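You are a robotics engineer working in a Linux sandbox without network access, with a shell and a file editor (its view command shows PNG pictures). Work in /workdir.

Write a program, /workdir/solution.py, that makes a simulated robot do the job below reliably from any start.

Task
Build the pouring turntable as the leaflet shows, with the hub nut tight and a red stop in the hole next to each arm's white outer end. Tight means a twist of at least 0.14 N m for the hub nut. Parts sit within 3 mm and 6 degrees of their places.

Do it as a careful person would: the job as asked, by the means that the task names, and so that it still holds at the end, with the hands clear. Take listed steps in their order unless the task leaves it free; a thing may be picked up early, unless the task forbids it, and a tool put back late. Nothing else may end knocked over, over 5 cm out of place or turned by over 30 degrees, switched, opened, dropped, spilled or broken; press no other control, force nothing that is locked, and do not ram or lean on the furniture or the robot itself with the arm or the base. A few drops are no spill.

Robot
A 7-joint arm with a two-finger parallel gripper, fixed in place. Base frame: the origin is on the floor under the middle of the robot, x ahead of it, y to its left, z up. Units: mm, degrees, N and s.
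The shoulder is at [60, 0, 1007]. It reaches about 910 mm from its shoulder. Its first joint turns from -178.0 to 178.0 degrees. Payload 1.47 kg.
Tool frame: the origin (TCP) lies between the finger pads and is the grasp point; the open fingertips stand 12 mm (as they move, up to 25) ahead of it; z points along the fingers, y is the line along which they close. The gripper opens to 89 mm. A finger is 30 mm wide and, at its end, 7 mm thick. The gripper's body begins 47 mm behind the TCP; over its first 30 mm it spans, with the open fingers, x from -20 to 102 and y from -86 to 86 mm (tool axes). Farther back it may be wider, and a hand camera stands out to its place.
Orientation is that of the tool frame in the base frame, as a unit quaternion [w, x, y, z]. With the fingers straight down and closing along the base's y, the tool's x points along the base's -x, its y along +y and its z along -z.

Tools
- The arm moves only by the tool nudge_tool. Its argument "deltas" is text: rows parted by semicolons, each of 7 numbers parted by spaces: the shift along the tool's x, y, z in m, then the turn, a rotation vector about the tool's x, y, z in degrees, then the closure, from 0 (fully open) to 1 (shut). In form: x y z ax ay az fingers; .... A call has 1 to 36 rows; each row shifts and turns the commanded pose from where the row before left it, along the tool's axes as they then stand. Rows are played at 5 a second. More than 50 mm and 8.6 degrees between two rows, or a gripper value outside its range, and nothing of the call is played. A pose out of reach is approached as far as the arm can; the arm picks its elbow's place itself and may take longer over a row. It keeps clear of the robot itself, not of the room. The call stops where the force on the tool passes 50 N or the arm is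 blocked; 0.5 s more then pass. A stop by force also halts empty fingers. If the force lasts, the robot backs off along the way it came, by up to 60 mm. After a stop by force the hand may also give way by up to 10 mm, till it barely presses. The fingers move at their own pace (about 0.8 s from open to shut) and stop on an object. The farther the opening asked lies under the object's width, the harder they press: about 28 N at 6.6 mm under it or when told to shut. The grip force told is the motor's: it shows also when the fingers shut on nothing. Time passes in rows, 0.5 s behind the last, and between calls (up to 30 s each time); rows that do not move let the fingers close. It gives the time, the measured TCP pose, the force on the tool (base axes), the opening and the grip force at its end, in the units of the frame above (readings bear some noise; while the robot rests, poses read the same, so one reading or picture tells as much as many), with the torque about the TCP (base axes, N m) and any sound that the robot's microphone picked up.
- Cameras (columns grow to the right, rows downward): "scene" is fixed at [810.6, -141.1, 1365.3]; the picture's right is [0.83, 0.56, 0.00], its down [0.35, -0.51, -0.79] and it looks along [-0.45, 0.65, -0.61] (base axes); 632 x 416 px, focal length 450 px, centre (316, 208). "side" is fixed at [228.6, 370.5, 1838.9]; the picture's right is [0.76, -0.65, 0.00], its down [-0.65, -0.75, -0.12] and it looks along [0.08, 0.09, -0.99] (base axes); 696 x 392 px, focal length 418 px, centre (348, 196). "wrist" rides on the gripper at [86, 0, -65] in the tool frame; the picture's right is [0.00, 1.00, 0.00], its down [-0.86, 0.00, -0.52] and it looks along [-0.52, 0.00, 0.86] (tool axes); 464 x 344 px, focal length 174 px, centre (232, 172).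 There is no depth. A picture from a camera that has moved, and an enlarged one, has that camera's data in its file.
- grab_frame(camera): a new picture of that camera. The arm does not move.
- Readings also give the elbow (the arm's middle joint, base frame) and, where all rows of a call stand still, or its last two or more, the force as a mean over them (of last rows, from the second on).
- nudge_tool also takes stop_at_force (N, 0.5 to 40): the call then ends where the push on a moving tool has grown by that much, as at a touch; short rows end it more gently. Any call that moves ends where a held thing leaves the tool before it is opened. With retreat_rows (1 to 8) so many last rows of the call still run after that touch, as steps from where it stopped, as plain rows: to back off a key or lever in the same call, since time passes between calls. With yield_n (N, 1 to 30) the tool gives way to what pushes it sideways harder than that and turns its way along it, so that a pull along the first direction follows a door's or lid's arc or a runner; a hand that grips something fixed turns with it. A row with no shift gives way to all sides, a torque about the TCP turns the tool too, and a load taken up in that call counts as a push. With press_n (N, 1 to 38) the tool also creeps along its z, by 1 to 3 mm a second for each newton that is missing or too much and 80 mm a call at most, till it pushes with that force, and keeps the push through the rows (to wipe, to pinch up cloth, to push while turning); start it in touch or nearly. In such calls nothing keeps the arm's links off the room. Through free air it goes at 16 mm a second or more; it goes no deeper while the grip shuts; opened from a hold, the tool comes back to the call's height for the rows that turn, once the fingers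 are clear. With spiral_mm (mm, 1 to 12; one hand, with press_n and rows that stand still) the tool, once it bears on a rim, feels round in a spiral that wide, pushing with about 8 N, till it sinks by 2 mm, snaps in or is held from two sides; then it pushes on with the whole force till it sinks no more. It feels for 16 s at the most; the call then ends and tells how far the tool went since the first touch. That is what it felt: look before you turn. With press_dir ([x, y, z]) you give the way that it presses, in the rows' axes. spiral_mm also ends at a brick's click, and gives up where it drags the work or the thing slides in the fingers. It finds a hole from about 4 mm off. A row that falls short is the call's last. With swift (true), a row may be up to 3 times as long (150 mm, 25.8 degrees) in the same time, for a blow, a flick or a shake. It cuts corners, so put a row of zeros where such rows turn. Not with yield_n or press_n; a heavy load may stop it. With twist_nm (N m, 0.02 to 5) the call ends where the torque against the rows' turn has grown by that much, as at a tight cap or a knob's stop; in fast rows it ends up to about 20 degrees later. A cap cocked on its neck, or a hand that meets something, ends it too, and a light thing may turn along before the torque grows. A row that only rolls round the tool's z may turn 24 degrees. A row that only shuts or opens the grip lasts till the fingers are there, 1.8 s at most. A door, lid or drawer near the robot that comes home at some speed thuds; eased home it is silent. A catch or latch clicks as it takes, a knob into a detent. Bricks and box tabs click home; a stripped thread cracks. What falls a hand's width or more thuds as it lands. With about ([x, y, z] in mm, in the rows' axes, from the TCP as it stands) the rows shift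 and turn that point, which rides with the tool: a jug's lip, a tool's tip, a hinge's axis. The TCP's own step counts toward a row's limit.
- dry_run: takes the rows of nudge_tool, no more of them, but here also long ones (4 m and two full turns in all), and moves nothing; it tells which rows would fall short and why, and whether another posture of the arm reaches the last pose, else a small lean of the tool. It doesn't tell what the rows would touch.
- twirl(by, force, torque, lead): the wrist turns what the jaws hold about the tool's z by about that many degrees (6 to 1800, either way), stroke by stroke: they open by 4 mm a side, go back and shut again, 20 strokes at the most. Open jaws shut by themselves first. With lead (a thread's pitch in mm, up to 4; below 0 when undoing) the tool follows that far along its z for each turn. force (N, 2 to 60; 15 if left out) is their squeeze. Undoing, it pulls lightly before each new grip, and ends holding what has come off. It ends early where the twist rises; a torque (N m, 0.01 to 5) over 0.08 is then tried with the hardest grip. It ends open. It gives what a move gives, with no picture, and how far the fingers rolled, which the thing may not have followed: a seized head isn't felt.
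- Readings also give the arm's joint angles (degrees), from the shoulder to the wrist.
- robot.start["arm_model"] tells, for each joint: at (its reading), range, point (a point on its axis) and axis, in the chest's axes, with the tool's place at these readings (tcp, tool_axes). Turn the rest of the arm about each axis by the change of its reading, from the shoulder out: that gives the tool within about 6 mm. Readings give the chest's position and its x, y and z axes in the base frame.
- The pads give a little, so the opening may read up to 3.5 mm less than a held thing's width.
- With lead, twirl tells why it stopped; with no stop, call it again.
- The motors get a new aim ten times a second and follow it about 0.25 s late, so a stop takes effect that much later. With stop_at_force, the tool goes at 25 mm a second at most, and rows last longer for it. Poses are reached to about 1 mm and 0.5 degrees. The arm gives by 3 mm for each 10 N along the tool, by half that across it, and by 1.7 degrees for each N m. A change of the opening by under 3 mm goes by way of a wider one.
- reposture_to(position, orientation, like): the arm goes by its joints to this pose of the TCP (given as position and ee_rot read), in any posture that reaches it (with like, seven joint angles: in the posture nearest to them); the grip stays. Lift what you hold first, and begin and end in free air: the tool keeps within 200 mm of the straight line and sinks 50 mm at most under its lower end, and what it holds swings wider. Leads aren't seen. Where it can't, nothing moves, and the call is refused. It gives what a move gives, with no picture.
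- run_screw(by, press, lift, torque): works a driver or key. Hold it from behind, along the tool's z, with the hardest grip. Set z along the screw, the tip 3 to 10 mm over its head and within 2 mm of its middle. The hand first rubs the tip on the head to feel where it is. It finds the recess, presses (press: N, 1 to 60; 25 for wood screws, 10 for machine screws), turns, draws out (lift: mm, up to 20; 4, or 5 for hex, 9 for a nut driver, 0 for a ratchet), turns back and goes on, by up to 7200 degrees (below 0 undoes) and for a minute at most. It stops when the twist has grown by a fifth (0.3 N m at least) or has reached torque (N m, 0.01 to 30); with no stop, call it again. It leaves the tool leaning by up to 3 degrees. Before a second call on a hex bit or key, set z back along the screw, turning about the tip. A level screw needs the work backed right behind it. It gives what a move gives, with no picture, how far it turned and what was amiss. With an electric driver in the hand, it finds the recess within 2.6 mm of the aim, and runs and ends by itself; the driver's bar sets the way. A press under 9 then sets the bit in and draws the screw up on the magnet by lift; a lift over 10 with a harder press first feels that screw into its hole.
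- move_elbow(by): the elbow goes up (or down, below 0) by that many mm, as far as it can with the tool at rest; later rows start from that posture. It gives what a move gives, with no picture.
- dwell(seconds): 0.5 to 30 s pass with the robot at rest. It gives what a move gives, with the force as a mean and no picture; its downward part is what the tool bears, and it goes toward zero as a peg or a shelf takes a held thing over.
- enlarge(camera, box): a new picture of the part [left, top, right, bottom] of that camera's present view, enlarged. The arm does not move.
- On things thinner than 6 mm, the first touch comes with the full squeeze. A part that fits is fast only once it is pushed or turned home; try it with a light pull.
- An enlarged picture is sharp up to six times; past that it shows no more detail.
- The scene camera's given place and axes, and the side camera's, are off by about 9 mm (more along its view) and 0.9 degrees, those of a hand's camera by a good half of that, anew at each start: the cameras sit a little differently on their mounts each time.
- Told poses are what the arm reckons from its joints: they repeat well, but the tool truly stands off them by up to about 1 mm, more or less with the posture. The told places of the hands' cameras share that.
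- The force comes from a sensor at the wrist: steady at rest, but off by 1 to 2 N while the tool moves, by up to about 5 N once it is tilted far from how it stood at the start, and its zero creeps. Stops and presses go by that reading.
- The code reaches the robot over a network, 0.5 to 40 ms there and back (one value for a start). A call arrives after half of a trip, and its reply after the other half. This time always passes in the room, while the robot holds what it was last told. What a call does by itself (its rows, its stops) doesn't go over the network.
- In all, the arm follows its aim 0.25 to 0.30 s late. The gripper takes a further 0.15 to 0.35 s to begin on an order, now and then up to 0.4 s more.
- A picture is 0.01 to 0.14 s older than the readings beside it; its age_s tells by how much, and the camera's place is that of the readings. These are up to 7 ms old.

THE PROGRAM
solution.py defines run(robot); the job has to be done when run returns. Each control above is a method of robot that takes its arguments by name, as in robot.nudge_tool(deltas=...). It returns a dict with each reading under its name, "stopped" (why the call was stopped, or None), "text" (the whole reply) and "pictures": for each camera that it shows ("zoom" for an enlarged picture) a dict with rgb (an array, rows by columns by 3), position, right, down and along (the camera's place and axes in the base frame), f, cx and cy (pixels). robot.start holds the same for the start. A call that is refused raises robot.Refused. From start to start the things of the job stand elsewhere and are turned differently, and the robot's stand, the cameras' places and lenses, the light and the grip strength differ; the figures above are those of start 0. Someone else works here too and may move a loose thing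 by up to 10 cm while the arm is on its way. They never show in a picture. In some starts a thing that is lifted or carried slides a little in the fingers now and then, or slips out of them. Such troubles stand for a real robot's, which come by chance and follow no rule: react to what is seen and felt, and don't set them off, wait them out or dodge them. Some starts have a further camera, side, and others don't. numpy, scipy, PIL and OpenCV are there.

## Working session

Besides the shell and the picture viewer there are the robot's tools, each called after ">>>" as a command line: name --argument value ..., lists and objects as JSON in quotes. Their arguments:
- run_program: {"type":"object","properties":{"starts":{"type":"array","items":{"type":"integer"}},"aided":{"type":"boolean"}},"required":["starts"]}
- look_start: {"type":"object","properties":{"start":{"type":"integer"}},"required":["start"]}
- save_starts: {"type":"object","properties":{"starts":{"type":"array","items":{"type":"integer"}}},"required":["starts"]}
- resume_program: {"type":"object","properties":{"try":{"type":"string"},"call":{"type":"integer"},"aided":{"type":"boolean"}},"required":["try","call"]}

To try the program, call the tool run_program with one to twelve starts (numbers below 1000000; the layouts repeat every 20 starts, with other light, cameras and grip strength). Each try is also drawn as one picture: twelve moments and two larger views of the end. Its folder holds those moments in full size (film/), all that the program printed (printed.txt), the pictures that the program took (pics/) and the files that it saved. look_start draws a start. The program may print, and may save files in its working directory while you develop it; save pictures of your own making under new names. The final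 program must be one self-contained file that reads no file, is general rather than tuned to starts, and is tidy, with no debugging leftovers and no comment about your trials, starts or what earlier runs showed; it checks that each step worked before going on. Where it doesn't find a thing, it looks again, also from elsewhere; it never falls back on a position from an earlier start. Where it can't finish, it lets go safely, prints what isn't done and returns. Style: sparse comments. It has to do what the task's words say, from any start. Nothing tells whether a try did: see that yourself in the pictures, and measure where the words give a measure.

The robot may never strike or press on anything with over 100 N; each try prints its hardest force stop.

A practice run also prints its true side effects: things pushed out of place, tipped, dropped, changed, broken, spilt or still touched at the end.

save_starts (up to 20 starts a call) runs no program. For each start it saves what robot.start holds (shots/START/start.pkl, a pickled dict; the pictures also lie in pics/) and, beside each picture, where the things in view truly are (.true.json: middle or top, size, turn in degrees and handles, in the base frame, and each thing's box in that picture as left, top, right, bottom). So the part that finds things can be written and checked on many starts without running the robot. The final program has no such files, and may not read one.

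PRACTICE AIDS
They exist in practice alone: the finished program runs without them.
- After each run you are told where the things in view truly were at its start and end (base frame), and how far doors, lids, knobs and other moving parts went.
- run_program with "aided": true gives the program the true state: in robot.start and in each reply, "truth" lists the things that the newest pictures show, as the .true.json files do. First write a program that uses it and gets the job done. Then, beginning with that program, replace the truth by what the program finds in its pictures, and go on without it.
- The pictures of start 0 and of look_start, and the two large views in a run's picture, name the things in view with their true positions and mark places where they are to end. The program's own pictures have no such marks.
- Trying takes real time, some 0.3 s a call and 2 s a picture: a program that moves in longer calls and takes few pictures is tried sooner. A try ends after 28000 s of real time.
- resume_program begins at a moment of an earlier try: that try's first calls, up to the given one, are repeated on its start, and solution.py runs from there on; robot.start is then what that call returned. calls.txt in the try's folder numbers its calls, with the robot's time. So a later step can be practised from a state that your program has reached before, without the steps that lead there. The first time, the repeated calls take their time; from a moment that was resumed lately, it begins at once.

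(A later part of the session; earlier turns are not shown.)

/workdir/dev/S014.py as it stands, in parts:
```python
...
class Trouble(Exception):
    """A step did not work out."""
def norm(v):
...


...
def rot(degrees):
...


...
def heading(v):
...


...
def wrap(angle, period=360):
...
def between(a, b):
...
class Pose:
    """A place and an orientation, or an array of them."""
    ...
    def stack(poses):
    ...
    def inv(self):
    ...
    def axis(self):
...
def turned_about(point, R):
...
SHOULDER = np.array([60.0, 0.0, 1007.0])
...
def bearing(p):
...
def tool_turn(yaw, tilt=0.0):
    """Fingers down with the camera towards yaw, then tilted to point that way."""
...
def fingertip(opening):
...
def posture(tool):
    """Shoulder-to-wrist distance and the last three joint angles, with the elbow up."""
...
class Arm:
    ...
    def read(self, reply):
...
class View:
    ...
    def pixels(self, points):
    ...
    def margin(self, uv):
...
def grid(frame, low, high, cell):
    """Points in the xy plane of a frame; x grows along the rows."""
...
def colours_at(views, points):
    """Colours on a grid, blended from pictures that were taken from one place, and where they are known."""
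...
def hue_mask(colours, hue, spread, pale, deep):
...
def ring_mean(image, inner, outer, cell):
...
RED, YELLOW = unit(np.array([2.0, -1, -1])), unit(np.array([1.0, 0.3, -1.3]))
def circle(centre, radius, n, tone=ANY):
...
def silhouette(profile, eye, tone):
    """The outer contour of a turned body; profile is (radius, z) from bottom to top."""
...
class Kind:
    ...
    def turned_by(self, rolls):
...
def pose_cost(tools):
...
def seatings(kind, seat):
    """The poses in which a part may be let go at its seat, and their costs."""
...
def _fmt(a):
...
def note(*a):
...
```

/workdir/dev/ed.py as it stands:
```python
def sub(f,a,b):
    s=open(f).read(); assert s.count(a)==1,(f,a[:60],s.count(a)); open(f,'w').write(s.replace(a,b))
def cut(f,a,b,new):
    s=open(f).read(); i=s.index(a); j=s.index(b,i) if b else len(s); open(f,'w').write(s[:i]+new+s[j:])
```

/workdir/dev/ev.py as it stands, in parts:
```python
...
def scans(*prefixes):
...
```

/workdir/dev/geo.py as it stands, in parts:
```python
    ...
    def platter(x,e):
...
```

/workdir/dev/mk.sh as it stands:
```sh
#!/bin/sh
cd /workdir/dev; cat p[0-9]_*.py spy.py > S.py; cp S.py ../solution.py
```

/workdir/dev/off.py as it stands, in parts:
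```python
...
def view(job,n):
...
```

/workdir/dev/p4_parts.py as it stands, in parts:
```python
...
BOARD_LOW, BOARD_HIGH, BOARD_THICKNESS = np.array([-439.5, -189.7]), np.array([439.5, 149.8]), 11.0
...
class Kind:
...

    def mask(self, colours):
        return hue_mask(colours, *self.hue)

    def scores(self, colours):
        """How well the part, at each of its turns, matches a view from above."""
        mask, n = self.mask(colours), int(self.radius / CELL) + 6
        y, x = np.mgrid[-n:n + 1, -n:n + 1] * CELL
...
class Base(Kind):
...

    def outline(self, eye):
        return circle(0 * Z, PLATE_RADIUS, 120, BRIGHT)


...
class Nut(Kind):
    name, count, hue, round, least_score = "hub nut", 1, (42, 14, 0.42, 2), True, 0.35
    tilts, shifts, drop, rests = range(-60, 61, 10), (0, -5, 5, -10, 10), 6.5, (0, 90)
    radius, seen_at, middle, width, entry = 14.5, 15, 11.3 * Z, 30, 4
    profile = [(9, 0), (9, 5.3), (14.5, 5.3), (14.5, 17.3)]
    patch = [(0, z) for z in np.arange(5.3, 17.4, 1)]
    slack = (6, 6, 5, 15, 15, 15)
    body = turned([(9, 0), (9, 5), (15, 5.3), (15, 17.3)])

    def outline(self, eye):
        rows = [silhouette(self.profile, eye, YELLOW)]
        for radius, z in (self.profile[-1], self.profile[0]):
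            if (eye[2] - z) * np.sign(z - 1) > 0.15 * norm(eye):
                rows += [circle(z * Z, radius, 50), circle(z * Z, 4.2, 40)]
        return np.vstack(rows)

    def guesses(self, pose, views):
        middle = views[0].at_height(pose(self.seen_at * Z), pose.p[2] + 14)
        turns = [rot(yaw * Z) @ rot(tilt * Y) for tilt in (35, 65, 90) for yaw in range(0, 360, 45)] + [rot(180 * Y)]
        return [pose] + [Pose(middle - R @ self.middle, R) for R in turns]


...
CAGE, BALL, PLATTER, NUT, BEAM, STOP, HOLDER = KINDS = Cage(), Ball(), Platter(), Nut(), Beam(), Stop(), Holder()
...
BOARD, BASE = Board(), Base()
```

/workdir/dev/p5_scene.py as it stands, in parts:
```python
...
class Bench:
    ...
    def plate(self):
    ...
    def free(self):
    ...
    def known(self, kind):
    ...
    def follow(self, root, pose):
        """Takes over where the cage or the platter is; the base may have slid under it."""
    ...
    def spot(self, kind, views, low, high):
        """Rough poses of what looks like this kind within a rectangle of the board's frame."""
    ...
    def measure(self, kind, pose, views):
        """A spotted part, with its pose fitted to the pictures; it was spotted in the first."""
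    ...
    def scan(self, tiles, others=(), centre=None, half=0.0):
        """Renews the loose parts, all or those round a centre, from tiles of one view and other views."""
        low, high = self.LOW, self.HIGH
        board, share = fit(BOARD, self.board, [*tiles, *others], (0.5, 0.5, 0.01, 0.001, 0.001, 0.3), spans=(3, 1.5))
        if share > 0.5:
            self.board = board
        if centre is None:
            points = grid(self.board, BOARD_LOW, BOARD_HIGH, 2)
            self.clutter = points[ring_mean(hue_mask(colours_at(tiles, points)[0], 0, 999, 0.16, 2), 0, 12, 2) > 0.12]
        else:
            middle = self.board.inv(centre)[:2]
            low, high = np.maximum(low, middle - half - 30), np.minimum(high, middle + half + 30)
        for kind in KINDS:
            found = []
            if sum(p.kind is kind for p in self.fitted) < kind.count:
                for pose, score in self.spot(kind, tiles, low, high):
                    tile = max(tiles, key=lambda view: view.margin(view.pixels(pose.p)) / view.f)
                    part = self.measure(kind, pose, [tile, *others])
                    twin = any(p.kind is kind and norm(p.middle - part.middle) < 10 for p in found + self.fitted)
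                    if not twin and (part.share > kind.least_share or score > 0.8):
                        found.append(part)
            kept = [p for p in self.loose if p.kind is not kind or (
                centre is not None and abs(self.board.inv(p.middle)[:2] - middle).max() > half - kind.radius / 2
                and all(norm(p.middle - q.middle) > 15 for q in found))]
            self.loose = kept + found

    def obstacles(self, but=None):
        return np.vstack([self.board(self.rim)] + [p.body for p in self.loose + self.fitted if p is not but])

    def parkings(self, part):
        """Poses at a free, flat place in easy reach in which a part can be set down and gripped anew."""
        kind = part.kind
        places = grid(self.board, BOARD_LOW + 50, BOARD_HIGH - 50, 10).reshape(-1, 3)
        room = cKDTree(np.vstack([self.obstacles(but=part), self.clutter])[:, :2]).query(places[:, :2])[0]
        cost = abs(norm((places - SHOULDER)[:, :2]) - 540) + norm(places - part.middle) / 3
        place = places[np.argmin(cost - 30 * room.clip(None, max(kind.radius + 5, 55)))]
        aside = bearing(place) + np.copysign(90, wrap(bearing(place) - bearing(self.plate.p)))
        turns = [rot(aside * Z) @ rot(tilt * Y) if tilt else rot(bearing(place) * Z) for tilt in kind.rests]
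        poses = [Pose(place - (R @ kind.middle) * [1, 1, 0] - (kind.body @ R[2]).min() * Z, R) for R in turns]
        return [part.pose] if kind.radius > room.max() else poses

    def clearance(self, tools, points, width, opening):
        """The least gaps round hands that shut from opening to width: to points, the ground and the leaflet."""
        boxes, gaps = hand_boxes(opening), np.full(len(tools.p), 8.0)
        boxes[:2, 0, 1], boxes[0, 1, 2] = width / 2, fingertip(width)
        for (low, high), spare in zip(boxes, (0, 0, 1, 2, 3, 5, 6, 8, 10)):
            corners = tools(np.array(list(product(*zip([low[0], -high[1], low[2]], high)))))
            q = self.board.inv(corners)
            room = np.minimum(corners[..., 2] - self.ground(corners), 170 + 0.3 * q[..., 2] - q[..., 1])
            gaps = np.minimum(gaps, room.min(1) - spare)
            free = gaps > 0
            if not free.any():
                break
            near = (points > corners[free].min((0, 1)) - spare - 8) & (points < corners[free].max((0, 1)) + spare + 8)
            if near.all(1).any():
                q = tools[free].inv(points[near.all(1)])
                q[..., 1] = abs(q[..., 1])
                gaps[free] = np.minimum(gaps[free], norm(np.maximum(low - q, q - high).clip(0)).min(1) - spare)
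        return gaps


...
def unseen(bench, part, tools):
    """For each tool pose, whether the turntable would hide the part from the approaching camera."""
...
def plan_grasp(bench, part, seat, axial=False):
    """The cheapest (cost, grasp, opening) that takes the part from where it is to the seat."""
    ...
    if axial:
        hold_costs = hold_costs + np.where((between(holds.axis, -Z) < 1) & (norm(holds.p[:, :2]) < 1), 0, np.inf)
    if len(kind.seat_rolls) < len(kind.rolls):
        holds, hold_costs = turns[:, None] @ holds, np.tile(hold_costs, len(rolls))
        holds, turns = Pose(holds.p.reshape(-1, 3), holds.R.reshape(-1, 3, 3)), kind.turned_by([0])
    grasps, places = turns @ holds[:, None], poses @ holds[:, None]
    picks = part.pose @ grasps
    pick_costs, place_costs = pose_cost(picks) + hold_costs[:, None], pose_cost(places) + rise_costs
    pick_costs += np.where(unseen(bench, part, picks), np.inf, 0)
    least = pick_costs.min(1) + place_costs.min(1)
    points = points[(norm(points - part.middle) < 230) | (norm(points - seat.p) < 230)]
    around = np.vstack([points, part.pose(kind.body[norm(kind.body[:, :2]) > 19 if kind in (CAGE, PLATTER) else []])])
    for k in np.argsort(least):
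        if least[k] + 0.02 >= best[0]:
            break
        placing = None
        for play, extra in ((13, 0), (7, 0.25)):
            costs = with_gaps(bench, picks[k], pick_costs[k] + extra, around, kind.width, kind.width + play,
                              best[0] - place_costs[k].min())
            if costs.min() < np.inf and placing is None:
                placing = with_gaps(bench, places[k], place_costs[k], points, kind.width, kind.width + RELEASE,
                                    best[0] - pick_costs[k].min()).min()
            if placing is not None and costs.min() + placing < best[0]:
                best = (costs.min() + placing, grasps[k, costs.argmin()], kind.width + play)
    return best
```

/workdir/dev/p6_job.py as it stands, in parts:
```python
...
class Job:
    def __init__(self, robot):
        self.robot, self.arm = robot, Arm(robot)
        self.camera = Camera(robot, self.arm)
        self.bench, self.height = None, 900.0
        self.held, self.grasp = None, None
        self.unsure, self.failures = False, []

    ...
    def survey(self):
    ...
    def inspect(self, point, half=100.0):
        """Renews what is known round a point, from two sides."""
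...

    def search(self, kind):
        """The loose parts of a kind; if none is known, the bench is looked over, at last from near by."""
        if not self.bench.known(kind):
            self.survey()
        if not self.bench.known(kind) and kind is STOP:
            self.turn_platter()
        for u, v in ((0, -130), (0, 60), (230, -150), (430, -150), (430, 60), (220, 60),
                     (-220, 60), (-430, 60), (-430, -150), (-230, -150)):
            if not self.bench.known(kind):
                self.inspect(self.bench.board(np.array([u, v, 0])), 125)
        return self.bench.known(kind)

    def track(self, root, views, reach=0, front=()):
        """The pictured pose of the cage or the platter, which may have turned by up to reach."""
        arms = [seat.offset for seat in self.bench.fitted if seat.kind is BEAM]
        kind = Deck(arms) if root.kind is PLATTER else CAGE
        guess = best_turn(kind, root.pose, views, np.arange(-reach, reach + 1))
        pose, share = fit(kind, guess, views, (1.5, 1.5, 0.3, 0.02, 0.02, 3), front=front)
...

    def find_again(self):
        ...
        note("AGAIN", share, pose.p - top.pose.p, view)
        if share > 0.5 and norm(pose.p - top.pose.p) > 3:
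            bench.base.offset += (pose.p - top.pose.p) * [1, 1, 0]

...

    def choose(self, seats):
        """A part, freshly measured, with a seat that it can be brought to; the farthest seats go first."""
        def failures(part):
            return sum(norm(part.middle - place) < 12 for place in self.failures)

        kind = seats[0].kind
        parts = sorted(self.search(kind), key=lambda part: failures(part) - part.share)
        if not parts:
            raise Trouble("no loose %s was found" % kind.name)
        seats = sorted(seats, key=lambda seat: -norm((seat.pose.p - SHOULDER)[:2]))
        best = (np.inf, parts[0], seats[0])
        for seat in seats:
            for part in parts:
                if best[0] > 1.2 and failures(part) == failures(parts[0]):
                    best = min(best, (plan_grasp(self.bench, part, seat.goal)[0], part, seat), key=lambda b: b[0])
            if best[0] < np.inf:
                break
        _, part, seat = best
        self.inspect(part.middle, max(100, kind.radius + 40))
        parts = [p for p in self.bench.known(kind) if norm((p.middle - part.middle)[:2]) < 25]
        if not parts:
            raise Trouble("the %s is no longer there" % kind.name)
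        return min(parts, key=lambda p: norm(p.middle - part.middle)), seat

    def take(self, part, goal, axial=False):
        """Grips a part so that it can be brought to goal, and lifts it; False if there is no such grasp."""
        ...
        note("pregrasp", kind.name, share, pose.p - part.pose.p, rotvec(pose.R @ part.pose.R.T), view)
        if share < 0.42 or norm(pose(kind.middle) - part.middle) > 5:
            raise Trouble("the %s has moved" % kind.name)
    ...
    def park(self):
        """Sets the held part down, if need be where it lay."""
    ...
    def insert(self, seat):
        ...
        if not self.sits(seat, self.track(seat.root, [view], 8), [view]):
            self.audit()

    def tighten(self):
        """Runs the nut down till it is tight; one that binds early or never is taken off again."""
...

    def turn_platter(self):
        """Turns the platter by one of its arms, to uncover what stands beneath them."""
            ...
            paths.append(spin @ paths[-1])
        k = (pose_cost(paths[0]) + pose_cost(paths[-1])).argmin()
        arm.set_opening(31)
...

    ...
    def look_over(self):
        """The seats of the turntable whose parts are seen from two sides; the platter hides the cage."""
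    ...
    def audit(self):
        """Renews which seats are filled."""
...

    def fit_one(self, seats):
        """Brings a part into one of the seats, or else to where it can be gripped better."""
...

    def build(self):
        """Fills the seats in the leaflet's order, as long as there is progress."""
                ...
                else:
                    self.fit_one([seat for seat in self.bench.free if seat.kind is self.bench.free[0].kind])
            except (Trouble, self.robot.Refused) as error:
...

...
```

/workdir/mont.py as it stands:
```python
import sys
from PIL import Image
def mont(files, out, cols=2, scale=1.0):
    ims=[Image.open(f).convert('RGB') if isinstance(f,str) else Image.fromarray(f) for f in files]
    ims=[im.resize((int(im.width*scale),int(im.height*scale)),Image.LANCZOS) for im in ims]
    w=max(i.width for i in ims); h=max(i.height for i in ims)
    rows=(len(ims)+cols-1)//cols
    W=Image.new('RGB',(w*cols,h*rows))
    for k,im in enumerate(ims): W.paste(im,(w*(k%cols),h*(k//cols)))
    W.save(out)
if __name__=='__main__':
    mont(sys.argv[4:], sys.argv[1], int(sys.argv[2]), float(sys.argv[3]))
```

View /tmp/m.png

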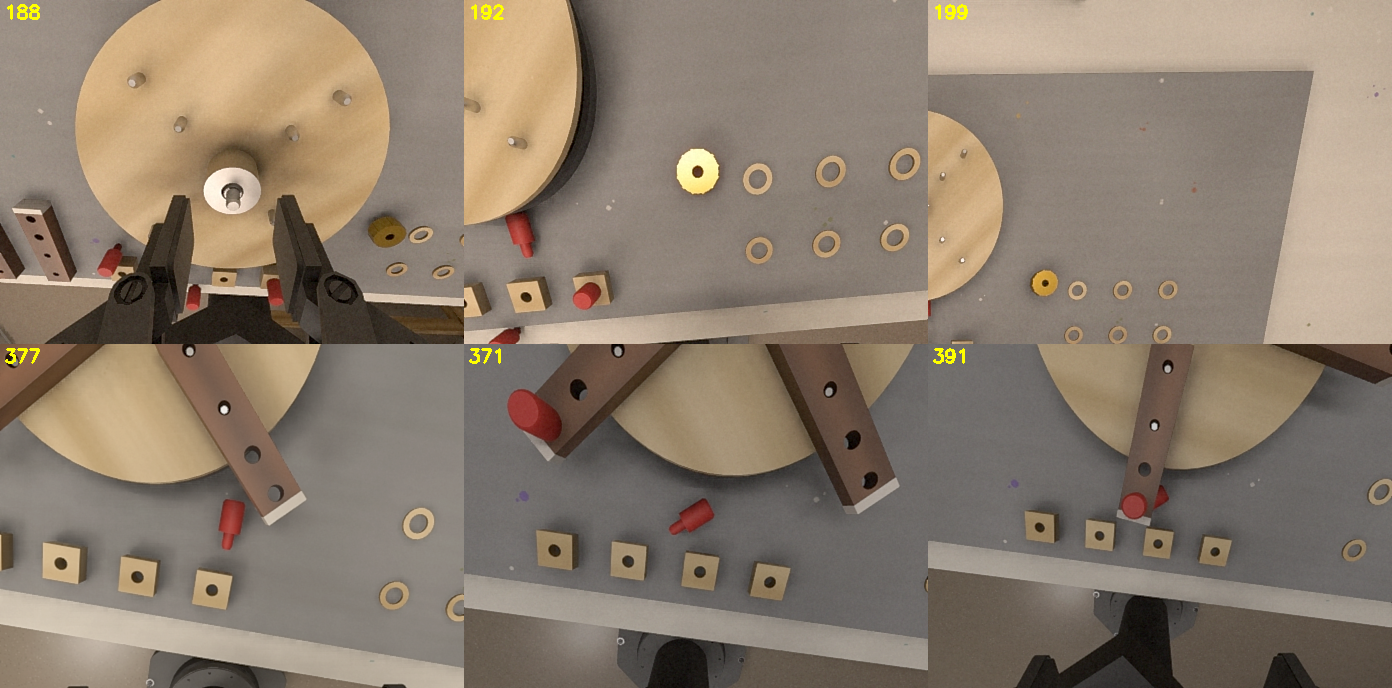

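```bash
cd /workdir/dev; export OMP_NUM_THREADS=1 OPENBLAS_NUM_THREADS=1; rm scans/012*; (python3 hook2.py 014_start0 014_start18 014_start11 2>&1 | grep -E "^01|Error") & (python3 hook2.py 014_start9 014_start12 014_start13 2>&1 | grep -E "^01|Error"); wait
cat > e1.py <<'E'
from ed import *
f='p5_scene.py'
cut(f,'''        for kind in KINDS:
            found = []''','''            kept = [p for p''','''        for kind in KINDS:
            found = []
            for group, rest in ((tiles, others), (others, tiles)):
                wanted = group and any(seat.kind is kind for seat in self.free) or kind is HOLDER and group is tiles
                for pose, score in self.spot(kind, group, low, high) if wanted else ():
                    if all(norm((p.middle - pose.p)[:2]) > 12 for p in found):
                        tile = max(group, key=lambda view: view.margin(view.pixels(pose.p)) / view.f)
                        part = self.measure(kind, pose, [tile, *rest])
                        twin = any(p.kind is kind and norm(p.middle - part.middle) < 12 for p in found + self.fitted)
                        if not twin and (part.share > kind.least_share or score > 0.8 and group is tiles):
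                            found.append(part)
''')
sub(f,'''        room = cKDTree(np.vstack([self.obstacles(but=part), self.clutter])[:, :2]).query(places[:, :2])[0]
''','''        room = cKDTree(np.vstack([self.obstacles(but=part), self.clutter])[:, :2]).query(places[:, :2])[0]
        room = np.minimum(room, norm((places - self.plate.p)[:, :2]) - 140)
''')
sub(f,'''    def clearance(self''','''    def hemmed_in(self, part):
        """Whether a loose part could hardly be gripped once the platter is on."""
        if part.kind not in (NUT, BEAM, STOP) or norm((part.body - self.plate.p)[:, :2]).min() > 135:
            return False
        self.platter.filled = True
        cost = min(plan_grasp(self, part, pose)[0] for pose in self.parkings(part))
        self.platter.filled = False
        note("  hemmed", part.kind.name, cost)
        return cost > 1.5

    def clearance(self''')
sub(f,'''    pick_costs += np.where(unseen(bench, part, picks), np.inf, 0)
''','''    pick_costs += 1.5 * unseen(bench, part, picks)
''')
sub(f,'''((13, 0), (7, 0.25))''','''((13, 0), (7, 0.25), (4, 1.0))''')
f='p4_parts.py'
sub(f,'''    def outline(self, eye):
        rows = [silhouette(self.profile, eye, YELLOW)]''','''    def mask(self, colours):
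        glare = hue_mask(colours, 56, 12, 0.2, 2) * (colours[..., 1] > 215)
        return np.maximum(super().mask(colours), glare)

    def outline(self, eye):
        rows = [silhouette(self.profile, eye, YELLOW)]''')
f='p6_job.py'
cut(f,'    def search(self','    def track(self','''    def tries(self, part):
        return sum(norm(part.middle - place) < 12 for place in self.tried)

    def search(self, kind):
        """The loose parts of a kind; if none looks promising, the bench is looked over, at last from near by."""
        def lacking():
            return all(self.tries(part) > 2 for part in bench.known(kind))

        bench = self.bench
        if lacking():
            self.survey()
        if kind is STOP and not bench.known(kind):
            self.turn_platter(45)
        for u, v in ((0, -130), (0, 60), (230, -150), (430, -150), (430, 60), (220, 60),
                     (-220, 60), (-430, 60), (-430, -150), (-230, -150)):
            if lacking():
                self.inspect(bench.board(np.array([u, v, 0])), 125)
        if not bench.known(kind):
            raise Trouble("no loose %s was found" % kind.name)
        return bench.known(kind)

''')
sub(f,'self.unsure, self.failures = False, []','self.unsure, self.tried = False, []')
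sub(f,'if share > 0.5 and norm(pose.p - top.pose.p) > 3:','if share > 0.3 and norm(pose.p - top.pose.p) > 3:')
cut(f,'    def choose(self','    def take(self','''    def choose(self, seats):
        """A part and a seat that it can be brought to; the farthest seats go first."""
        parts = sorted(self.search(seats[0].kind), key=lambda part: self.tries(part) - part.share)
        seats = sorted(seats, key=lambda seat: -norm((seat.pose.p - SHOULDER)[:2]))
        best = (np.inf, parts[0], seats[0])
        for seat in seats:
            for part in parts:
                if best[0] > 1.2 and self.tries(part) == self.tries(parts[0]):
                    best = min(best, (plan_grasp(self.bench, part, seat.goal)[0], part, seat), key=lambda b: b[0])
            if best[0] < np.inf:
                break
        return best[1:]

    def look_at(self, part):
        """The part, freshly measured from near by."""
        self.tried.append(part.middle)
        self.inspect(part.middle, max(100, part.kind.radius + 40))
        near = [p for p in self.bench.known(part.kind) if norm((p.middle - part.middle)[:2]) < 25]
        if not near:
            raise Trouble("the %s is no longer there" % part.kind.name)
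        return min(near, key=lambda p: norm(p.middle - part.middle))

''')
sub(f,'''        if share < 0.42 or norm''','''        if unseen(self.bench, part, part.pose @ grasp):
            pose = part.pose
        elif share < 0.42 or norm''')
cut(f,'    def turn_platter(self','        k = (pose_cost','''    def turn_platter(self, angle):
        """Turns the platter by one of its arms, to uncover what stands beneath them."""
        arm, bench, self.unsure = self.arm, self.bench, True
        self.look_over()
        holds = Pose.stack([seat.pose @ Pose([-18, 0, 5], tool_turn(turn)) @ Pose(-fingertip(30) * Z)
                            for seat in bench.fitted if seat.kind is BEAM for turn in (0, 180)])
        paths = [turned_about(bench.plate.p, rot(turn * Z)) @ holds for turn in np.linspace(0, angle, 10)]
''')
sub(f,'''        self.audit()
        self.inspect(bench.board(-110 * Y), 125)
''','''        bench.follow(bench.platter, turned_about(bench.plate.p, rot(angle * Z)) @ bench.platter.pose)
        self.audit()
        self.unsure = False
''')
cut(f,'    def fit_one(self','    def build(self','''    def move_aside(self, part):
        """Sets a part down where it can be gripped better; failing that, turns the arms away from it."""
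        bench = self.bench
        if any(self.take(part, pose) for pose in bench.parkings(part)):
            return self.park()
        out = bench.platter.pose.inv(part.middle)[:2]
        angle = wrap(heading(out) - 45, 90)
        if norm(out) < 220 and abs(angle) > 8 and any(seat.kind is BEAM for seat in bench.fitted):
            self.turn_platter(angle)
        raise Trouble("there is no grasp on the %s" % part.kind.name)

    def step(self):
        """Fits the next part, or makes ready for that."""
        bench = self.bench
        kind = bench.free[0].kind
        for part in bench.loose if kind is PLATTER else ():
            if self.tries(part) < 2 and bench.hemmed_in(part):
                return self.move_aside(self.look_at(part))
        seats = [seat for seat in bench.free if seat.kind is kind]
        part, seat = self.choose(seats)
        part = self.look_at(part)
        if kind is NUT and between(part.pose.axis, Z) > 8 or not self.take(part, seat.goal, axial=kind is NUT):
            return self.move_aside(part)
        self.unsure = True
        self.insert(seat)
        if kind not in (CAGE, PLATTER) and all(seat.filled for seat in seats):
            self.audit()
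        self.unsure = False

''')
sub(f,'''self.fit_one([seat for seat in self.bench.free if seat.kind is self.bench.free[0].kind])''','self.step()')
E
python3 e1.py && ./mk.sh && cat > t12.py <<'E'
from ev import *
S.note=lambda *a:print('   ',*[S._fmt(x) for x in a],end='')
done=set()
for r in scans('01'):
    b=r.bench
    if r.run in done or r.others: continue
    done.add(r.run); b.scan(r.tiles); b.platter.offset=Pose(19*Z,rot(45*Z)); print(r.run,end='')
    for s in b.seats: s.filled=s.kind in (BASE,CAGE,BALL)
    b.loose=[p for p in b.loose if p.kind not in (CAGE,BALL)]
    for p in b.loose:
        if b.hemmed_in(p): print(' -> r%.0f t%.0f now'%(norm((p.middle-b.plate.p)[:2]),between(p.pose.axis,Z)),[round(plan_grasp(b,p,q)[0],1) for q in b.parkings(p)],b.board.inv(b.parkings(p)[0].p),end='')
    print()
E
python3 t12.py > /tmp/e0.txt & python3 ev.py stop 014 > /tmp/e3.txt; wait; cat /tmp/e0.txt /tmp/e3.txt
```

```text
014_start0 34
014_start18 21
014_start11 23
014_start9 34
014_start12 20
014_start13 19
013_start0      hemmed stop 0.03      hemmed stop inf -> r123 t89 now [np.float64(1.8), np.float64(2.3)] [ 359.3 -100.7    8. ]
013_start10      hemmed stop 0.38      hemmed stop 0.14      hemmed stop 0.02
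013_start3      hemmed stop 0.00      hemmed stop 0.02
013_start4
013_start5      hemmed stop 0.01      hemmed stop 0.05
013_start6
013_start7      hemmed stop 0.02
013_start9      hemmed stop 0.03      hemmed stop inf -> r118 t89 now [np.float64(3.2), np.float64(5.1)] [362.2 -95.8   8. ]
014_start0      hemmed stop 0.02      hemmed stop inf -> r123 t89 now [np.float64(1.7), np.float64(2.2)] [ 359.3 -100.8    8. ]
014_start11      hemmed stop 0.05
014_start12
014_start13      hemmed stop 0.06      hemmed stop 0.01
014_start18      hemmed stop inf -> r104 t88 now [inf, inf] [360.6 -48.2   8. ]
014_start9      hemmed stop 0.03      hemmed stop inf -> r118 t89 now [np.float64(3.2), inf] [362.2 -95.8   8. ]
start0 425 insp MISS stop [  64. -110.    7.]
start0 439 surv MISS stop [  64. -110.    7.]
start11 303 insp FALSE 0.47 stop [-166. -216.   -2.]
start9 403 insp err 4 t101/90 sh0.54 stop [  -7. -121.    7.]
start9 547 insp MISS stop [  -7. -121.    7.]
start9 561 surv err 11 t39/90 sh0.53 stop [  -7. -122.    7.]
start9 566 insp err 7 t44/90 sh0.60 stop [  -7. -121.    7.]
142 things 7 faults 30 s
```

```bash
cd /workdir/dev; cat > t13.py <<'E'
from ev import *
for run in ('014_start18','014_start9','014_start0'):
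    r=next(scans(run)); b=r.bench; b.scan(r.tiles); b.platter.offset=Pose(19*Z,rot(45*Z))
    for s in b.seats: s.filled=s.kind in (BASE,CAGE,BALL)
    b.loose=[p for p in b.loose if p.kind not in (CAGE,BALL)]
    p=min((p for p in b.known(STOP) if between(p.pose.axis,Z)>60),key=lambda p:norm(p.middle-b.plate.p))
    print(run,b.board.inv(p.middle),p.pose.axis@b.board.R,'bearing',bearing(p.middle),heading(p.pose.axis),[(q.kind.name,b.board.inv(q.middle)) for q in b.loose if norm(q.middle-p.middle)<70])
    holds,hc=STOP.holds; turns=STOP.turned_by(STOP.rolls); picks=p.pose@(turns@holds[:,None]); pc=pose_cost(picks)+hc[:,None]
    pts=b.obstacles(but=p); ok=np.isfinite(pc); P=picks[ok]; print(ok.sum())
    for play in (13,7,4):
        g=b.clearance(P,pts,16,16+play); c=pc[ok]+np.where(g>.3,np.exp((1-g.clip(0))/1.1),np.inf); k=c.argmin()
        print(' play',play,'best',c[k].round(2),'gap',g[k].round(1),'maxgap',g.max().round(1),'tilt',between(P[k].axis,-Z).round(),'z-dir',P[k].axis@b.board.R,np.array(posture(P[k])))
    for goal in b.parkings(p):
        poses,rc=seatings(STOP,goal); pl=poses@holds[:,None]; c=pose_cost(pl); print(' park',b.board.inv(goal.p),goal.axis@b.board.R,np.isfinite(c).sum(),c.min().round(2),plan_grasp(b,p,goal)[0])
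E
python3 t13.py
```

```text
014_start18 [  12.6 -103.3    8.3] [-0.  1.  0.] bearing 58.07286721691751 46.25182230921375 [('stop', array([  12.6, -103.3,    8.3])), ('holder', array([   4.4, -157.9,    7. ]))]
2495
 play 13 best inf gap -32.7 maxgap 0.0 tilt 55.0 z-dir [ 0.7 -0.5 -0.6] [ 570.6  -22.7   98.1 -131.1]
 play 7 best inf gap -30.4 maxgap 0.0 tilt 55.0 z-dir [ 0.7 -0.5 -0.6] [ 570.6  -22.7   98.1 -131.1]
 play 4 best inf gap -29.3 maxgap 0.0 tilt 55.0 z-dir [ 0.7 -0.5 -0.6] [ 570.6  -22.7   98.1 -131.1]
 park [360.6 -48.2   8. ] [ 0.9 -0.5 -0. ] 2383 0.2 inf
 park [380.5 -59.7   0. ] [0. 0. 1.] 13381 0.0 inf
014_start9 [  -3.7 -118.5    8.3] [0.8 0.6 0. ] bearing 54.24780224239854 -6.442728884441014 [('stop', array([  50.5, -125.1,   23.1])), ('stop', array([  -3.7, -118.5,    8.3])), ('holder', array([   4.6, -158. ,    7. ])), ('holder', array([ -50.5, -158.1,    7. ]))]
2661
 play 13 best inf gap -31.0 maxgap 0.0 tilt 55.0 z-dir [ 0.  -0.8 -0.6] [ 593.7    3.8  106.8 -107.7]
 play 7 best 2.52 gap 0.7 maxgap 0.7 tilt 29.0 z-dir [-0.4 -0.3 -0.9] [416.1  26.2  56.6  31.7]
 play 4 best 1.88 gap 1.4 maxgap 2.2 tilt 29.0 z-dir [-0.4 -0.3 -0.9] [416.1  26.2  56.6  31.7]
 park [362.2 -95.8   8. ] [ 0.8 -0.6 -0. ] 2429 0.2 3.1892016233934823
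 park [ 380.5 -109.7    0. ] [0. 0. 1.] 13594 0.0 inf
014_start0 [  65.  -104.4    8.3] [-0.  1.  0.] bearing 55.42606376496429 45.03102348361852 [('stop', array([  65. , -104.4,    8.3])), ('holder', array([  60., -158.,    7.]))]
955
 play 13 best 1.2 gap 1.9 maxgap 2.7 tilt 29.0 z-dir [ 0.  -0.5 -0.9] [587.8   4.1  84.5   7.1]
 play 7 best 1.2 gap 1.9 maxgap 3.1 tilt 29.0 z-dir [ 0.  -0.5 -0.9] [587.8   4.1  84.5   7.1]
 play 4 best 1.2 gap 1.9 maxgap 3.1 tilt 29.0 z-dir [ 0.  -0.5 -0.9] [587.8   4.1  84.5   7.1]
 park [ 359.3 -100.8    8. ] [ 0.9 -0.4 -0. ] 2233 0.2 1.7448209967023076
 park [ 380.5 -109.7    0. ] [0. 0. 1.] 12980 0.0 2.183202268704136
```

```bash
cd /workdir/dev; cat > e1.py <<'E'
from ed import *
f='p4_parts.py'
s=open(f).read().replace('range(-60, 61, 10)','range(-120, 121, 10)'); open(f,'w').write(s)
f='p5_scene.py'
cut(f,'''        if centre is None:
            points = grid''','''            middle = self.board.inv(centre)''','''        if centre is not None:
''')
sub(f,'''            self.loose = kept + found
''','''            self.loose = kept + found
        if centre is None:
            points = grid(self.board, BOARD_LOW, BOARD_HIGH, 2)
            points = points[ring_mean(hue_mask(colours_at(tiles, points)[0], 0, 999, 0.16, 2), 0, 12, 2) > 0.12]
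            self.clutter = points[cKDTree(self.obstacles()[:, :2]).query(points[:, :2])[0] > 20]
''')
E
python3 e1.py && ./mk.sh && sed -i 's/\[round(plan_grasp(b,p,q)\[0\],1)/[round(float(plan_grasp(b,p,q)[0]),1)/' t12.py && time python3 t12.py | grep -e "->"
```

```text
013_start9      hemmed stop 0.03      hemmed stop inf -> r118 t89 now [2.3, 5.1] [178.3  -3.8   8. ]
014_start18      hemmed stop 2.72 -> r104 t88 now [0.5, inf] [177.8   4.2   8. ]
014_start9      hemmed stop 0.03      hemmed stop inf -> r118 t89 now [2.3, inf] [178.3  -3.8   8. ]
real	1m45.260s
user	1m45.171s
sys	0m0.596s
```

```bash
cd /workdir/dev; cat > t13.py <<'E'
from ev import *
ims=[]
for run in ('014_start18','014_start9'):
    r=next(scans(run)); b=r.bench; b.scan(r.tiles)
    P=grid(b.board,b.LOW,b.HIGH,1); im=(255*(colours_at(r.tiles,P)[0]/255).clip(0,1)**.7).astype(np.uint8)
    for q in b.board.inv(b.clutter): cv2.circle(im,(int(q[0]-b.LOW[0]),int(q[1]-b.LOW[1])),0,(255,0,255),-1)
    for s in b.seats: s.filled=s.kind in (BASE,CAGE,BALL)
    b.loose=[p for p in b.loose if p.kind not in (CAGE,BALL)]
    q=b.board.inv(b.parkings(b.known(STOP)[0])[0].p); cv2.circle(im,(int(q[0]-b.LOW[0]),int(q[1]-b.LOW[1])),8,(0,255,0),2)
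    ims.append(im[::-1])
cv2.imwrite('/tmp/m.png',np.vstack(ims)[...,::-1])
E
python3 t13.py
```

```text
(no output)
```

View /tmp/m.png

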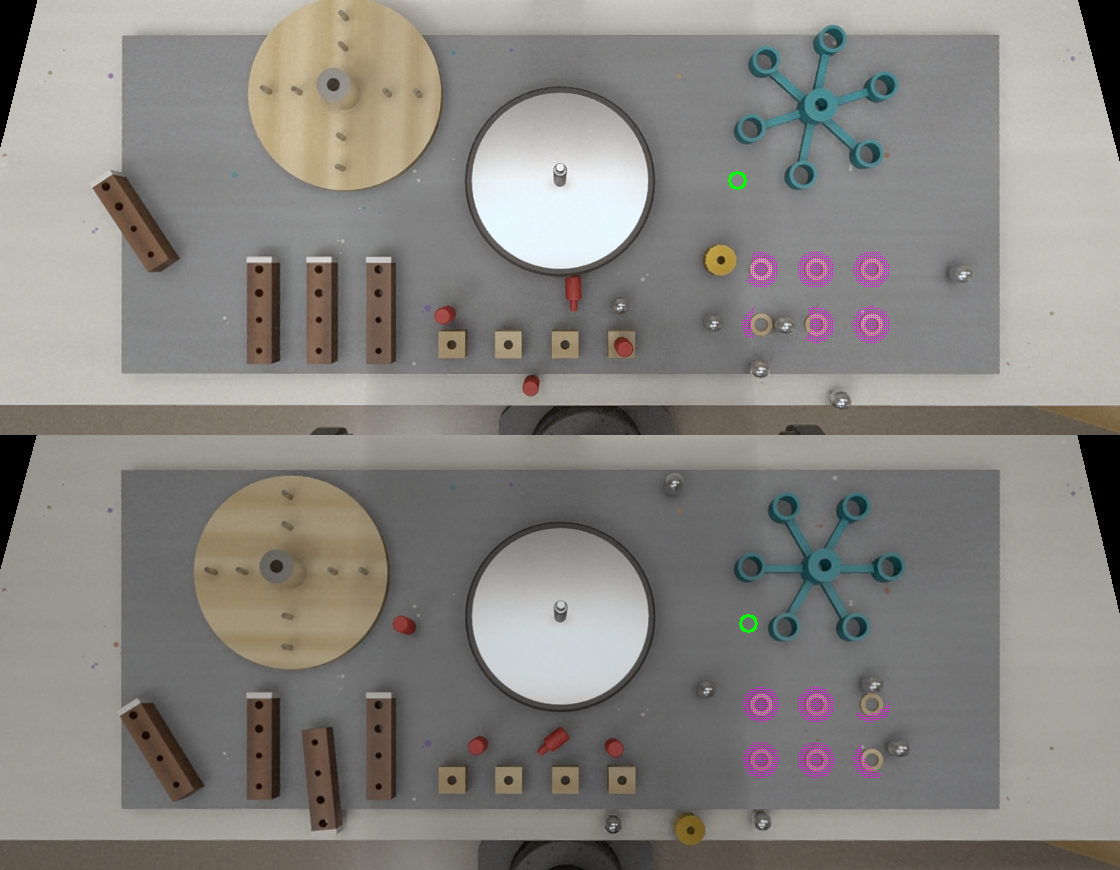

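```bash
cd /workdir/dev; cat > t13.py <<'E'
from ev import *
for run in ('014_start18','014_start9'):
    r=next(scans(run)); b=r.bench; b.scan(r.tiles)
    print([(p.kind.name,round(p.share,2),b.board.inv(p.middle)[:2].round().tolist()) for p in b.loose if p.kind in (HOLDER,NUT,STOP,PLATTER)])
E
python3 t13.py; grep -n -A12 "def parkings" p5_scene.py
```

```text
[('platter', 0.99, [-212.0, 88.0]), ('hub nut', 0.99, [155.0, -75.0]), ('stop', 0.95, [-109.0, -128.0]), ('stop', 0.89, [60.0, -158.0]), ('stop', 0.84, [-29.0, -198.0]), ('stop', 0.96, [13.0, -103.0]), ('holder', 0.92, [4.0, -158.0]), ('holder', 0.98, [-51.0, -158.0]), ('holder', 0.75, [-106.0, -158.0]), ('holder', 0.88, [59.0, -158.0])]
[('platter', 0.95, [-265.0, 45.0]), ('hub nut', 0.89, [128.0, -209.0]), ('stop', 1.0, [51.0, -125.0]), ('stop', 0.96, [-78.0, -123.0]), ('stop', 0.84, [-148.0, -9.0]), ('stop', 0.98, [-4.0, -119.0]), ('holder', 0.77, [5.0, -158.0]), ('holder', 0.76, [60.0, -158.0]), ('holder', 0.67, [-105.0, -158.0]), ('holder', 0.82, [-51.0, -158.0])]
145:    def parkings(self, part):
146-        """Poses at a free, flat place in easy reach in which a part can be set down and gripped anew."""
147-        kind = part.kind
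148-        places = grid(self.board, BOARD_LOW + 50, BOARD_HIGH - 50, 10).reshape(-1, 3)
149-        room = cKDTree(np.vstack([self.obstacles(but=part), self.clutter])[:, :2]).query(places[:, :2])[0]
150-        room = np.minimum(room, norm((places - self.plate.p)[:, :2]) - 140)
151-        cost = abs(norm((places - SHOULDER)[:, :2]) - 540) + norm(places - part.middle) / 3
152-        place = places[np.argmin(cost - 30 * room.clip(None, max(kind.radius + 5, 55)))]
153-        aside = bearing(place) + np.copysign(90, wrap(bearing(place) - bearing(self.plate.p)))
154-        turns = [rot(aside * Z) @ rot(tilt * Y) if tilt else rot(bearing(place) * Z) for tilt in kind.rests]
155-        poses = [Pose(place - (R @ kind.middle) * [1, 1, 0] - (kind.body @ R[2]).min() * Z, R) for R in turns]
156-        return [part.pose] if kind.radius > room.max() else poses
157-
```

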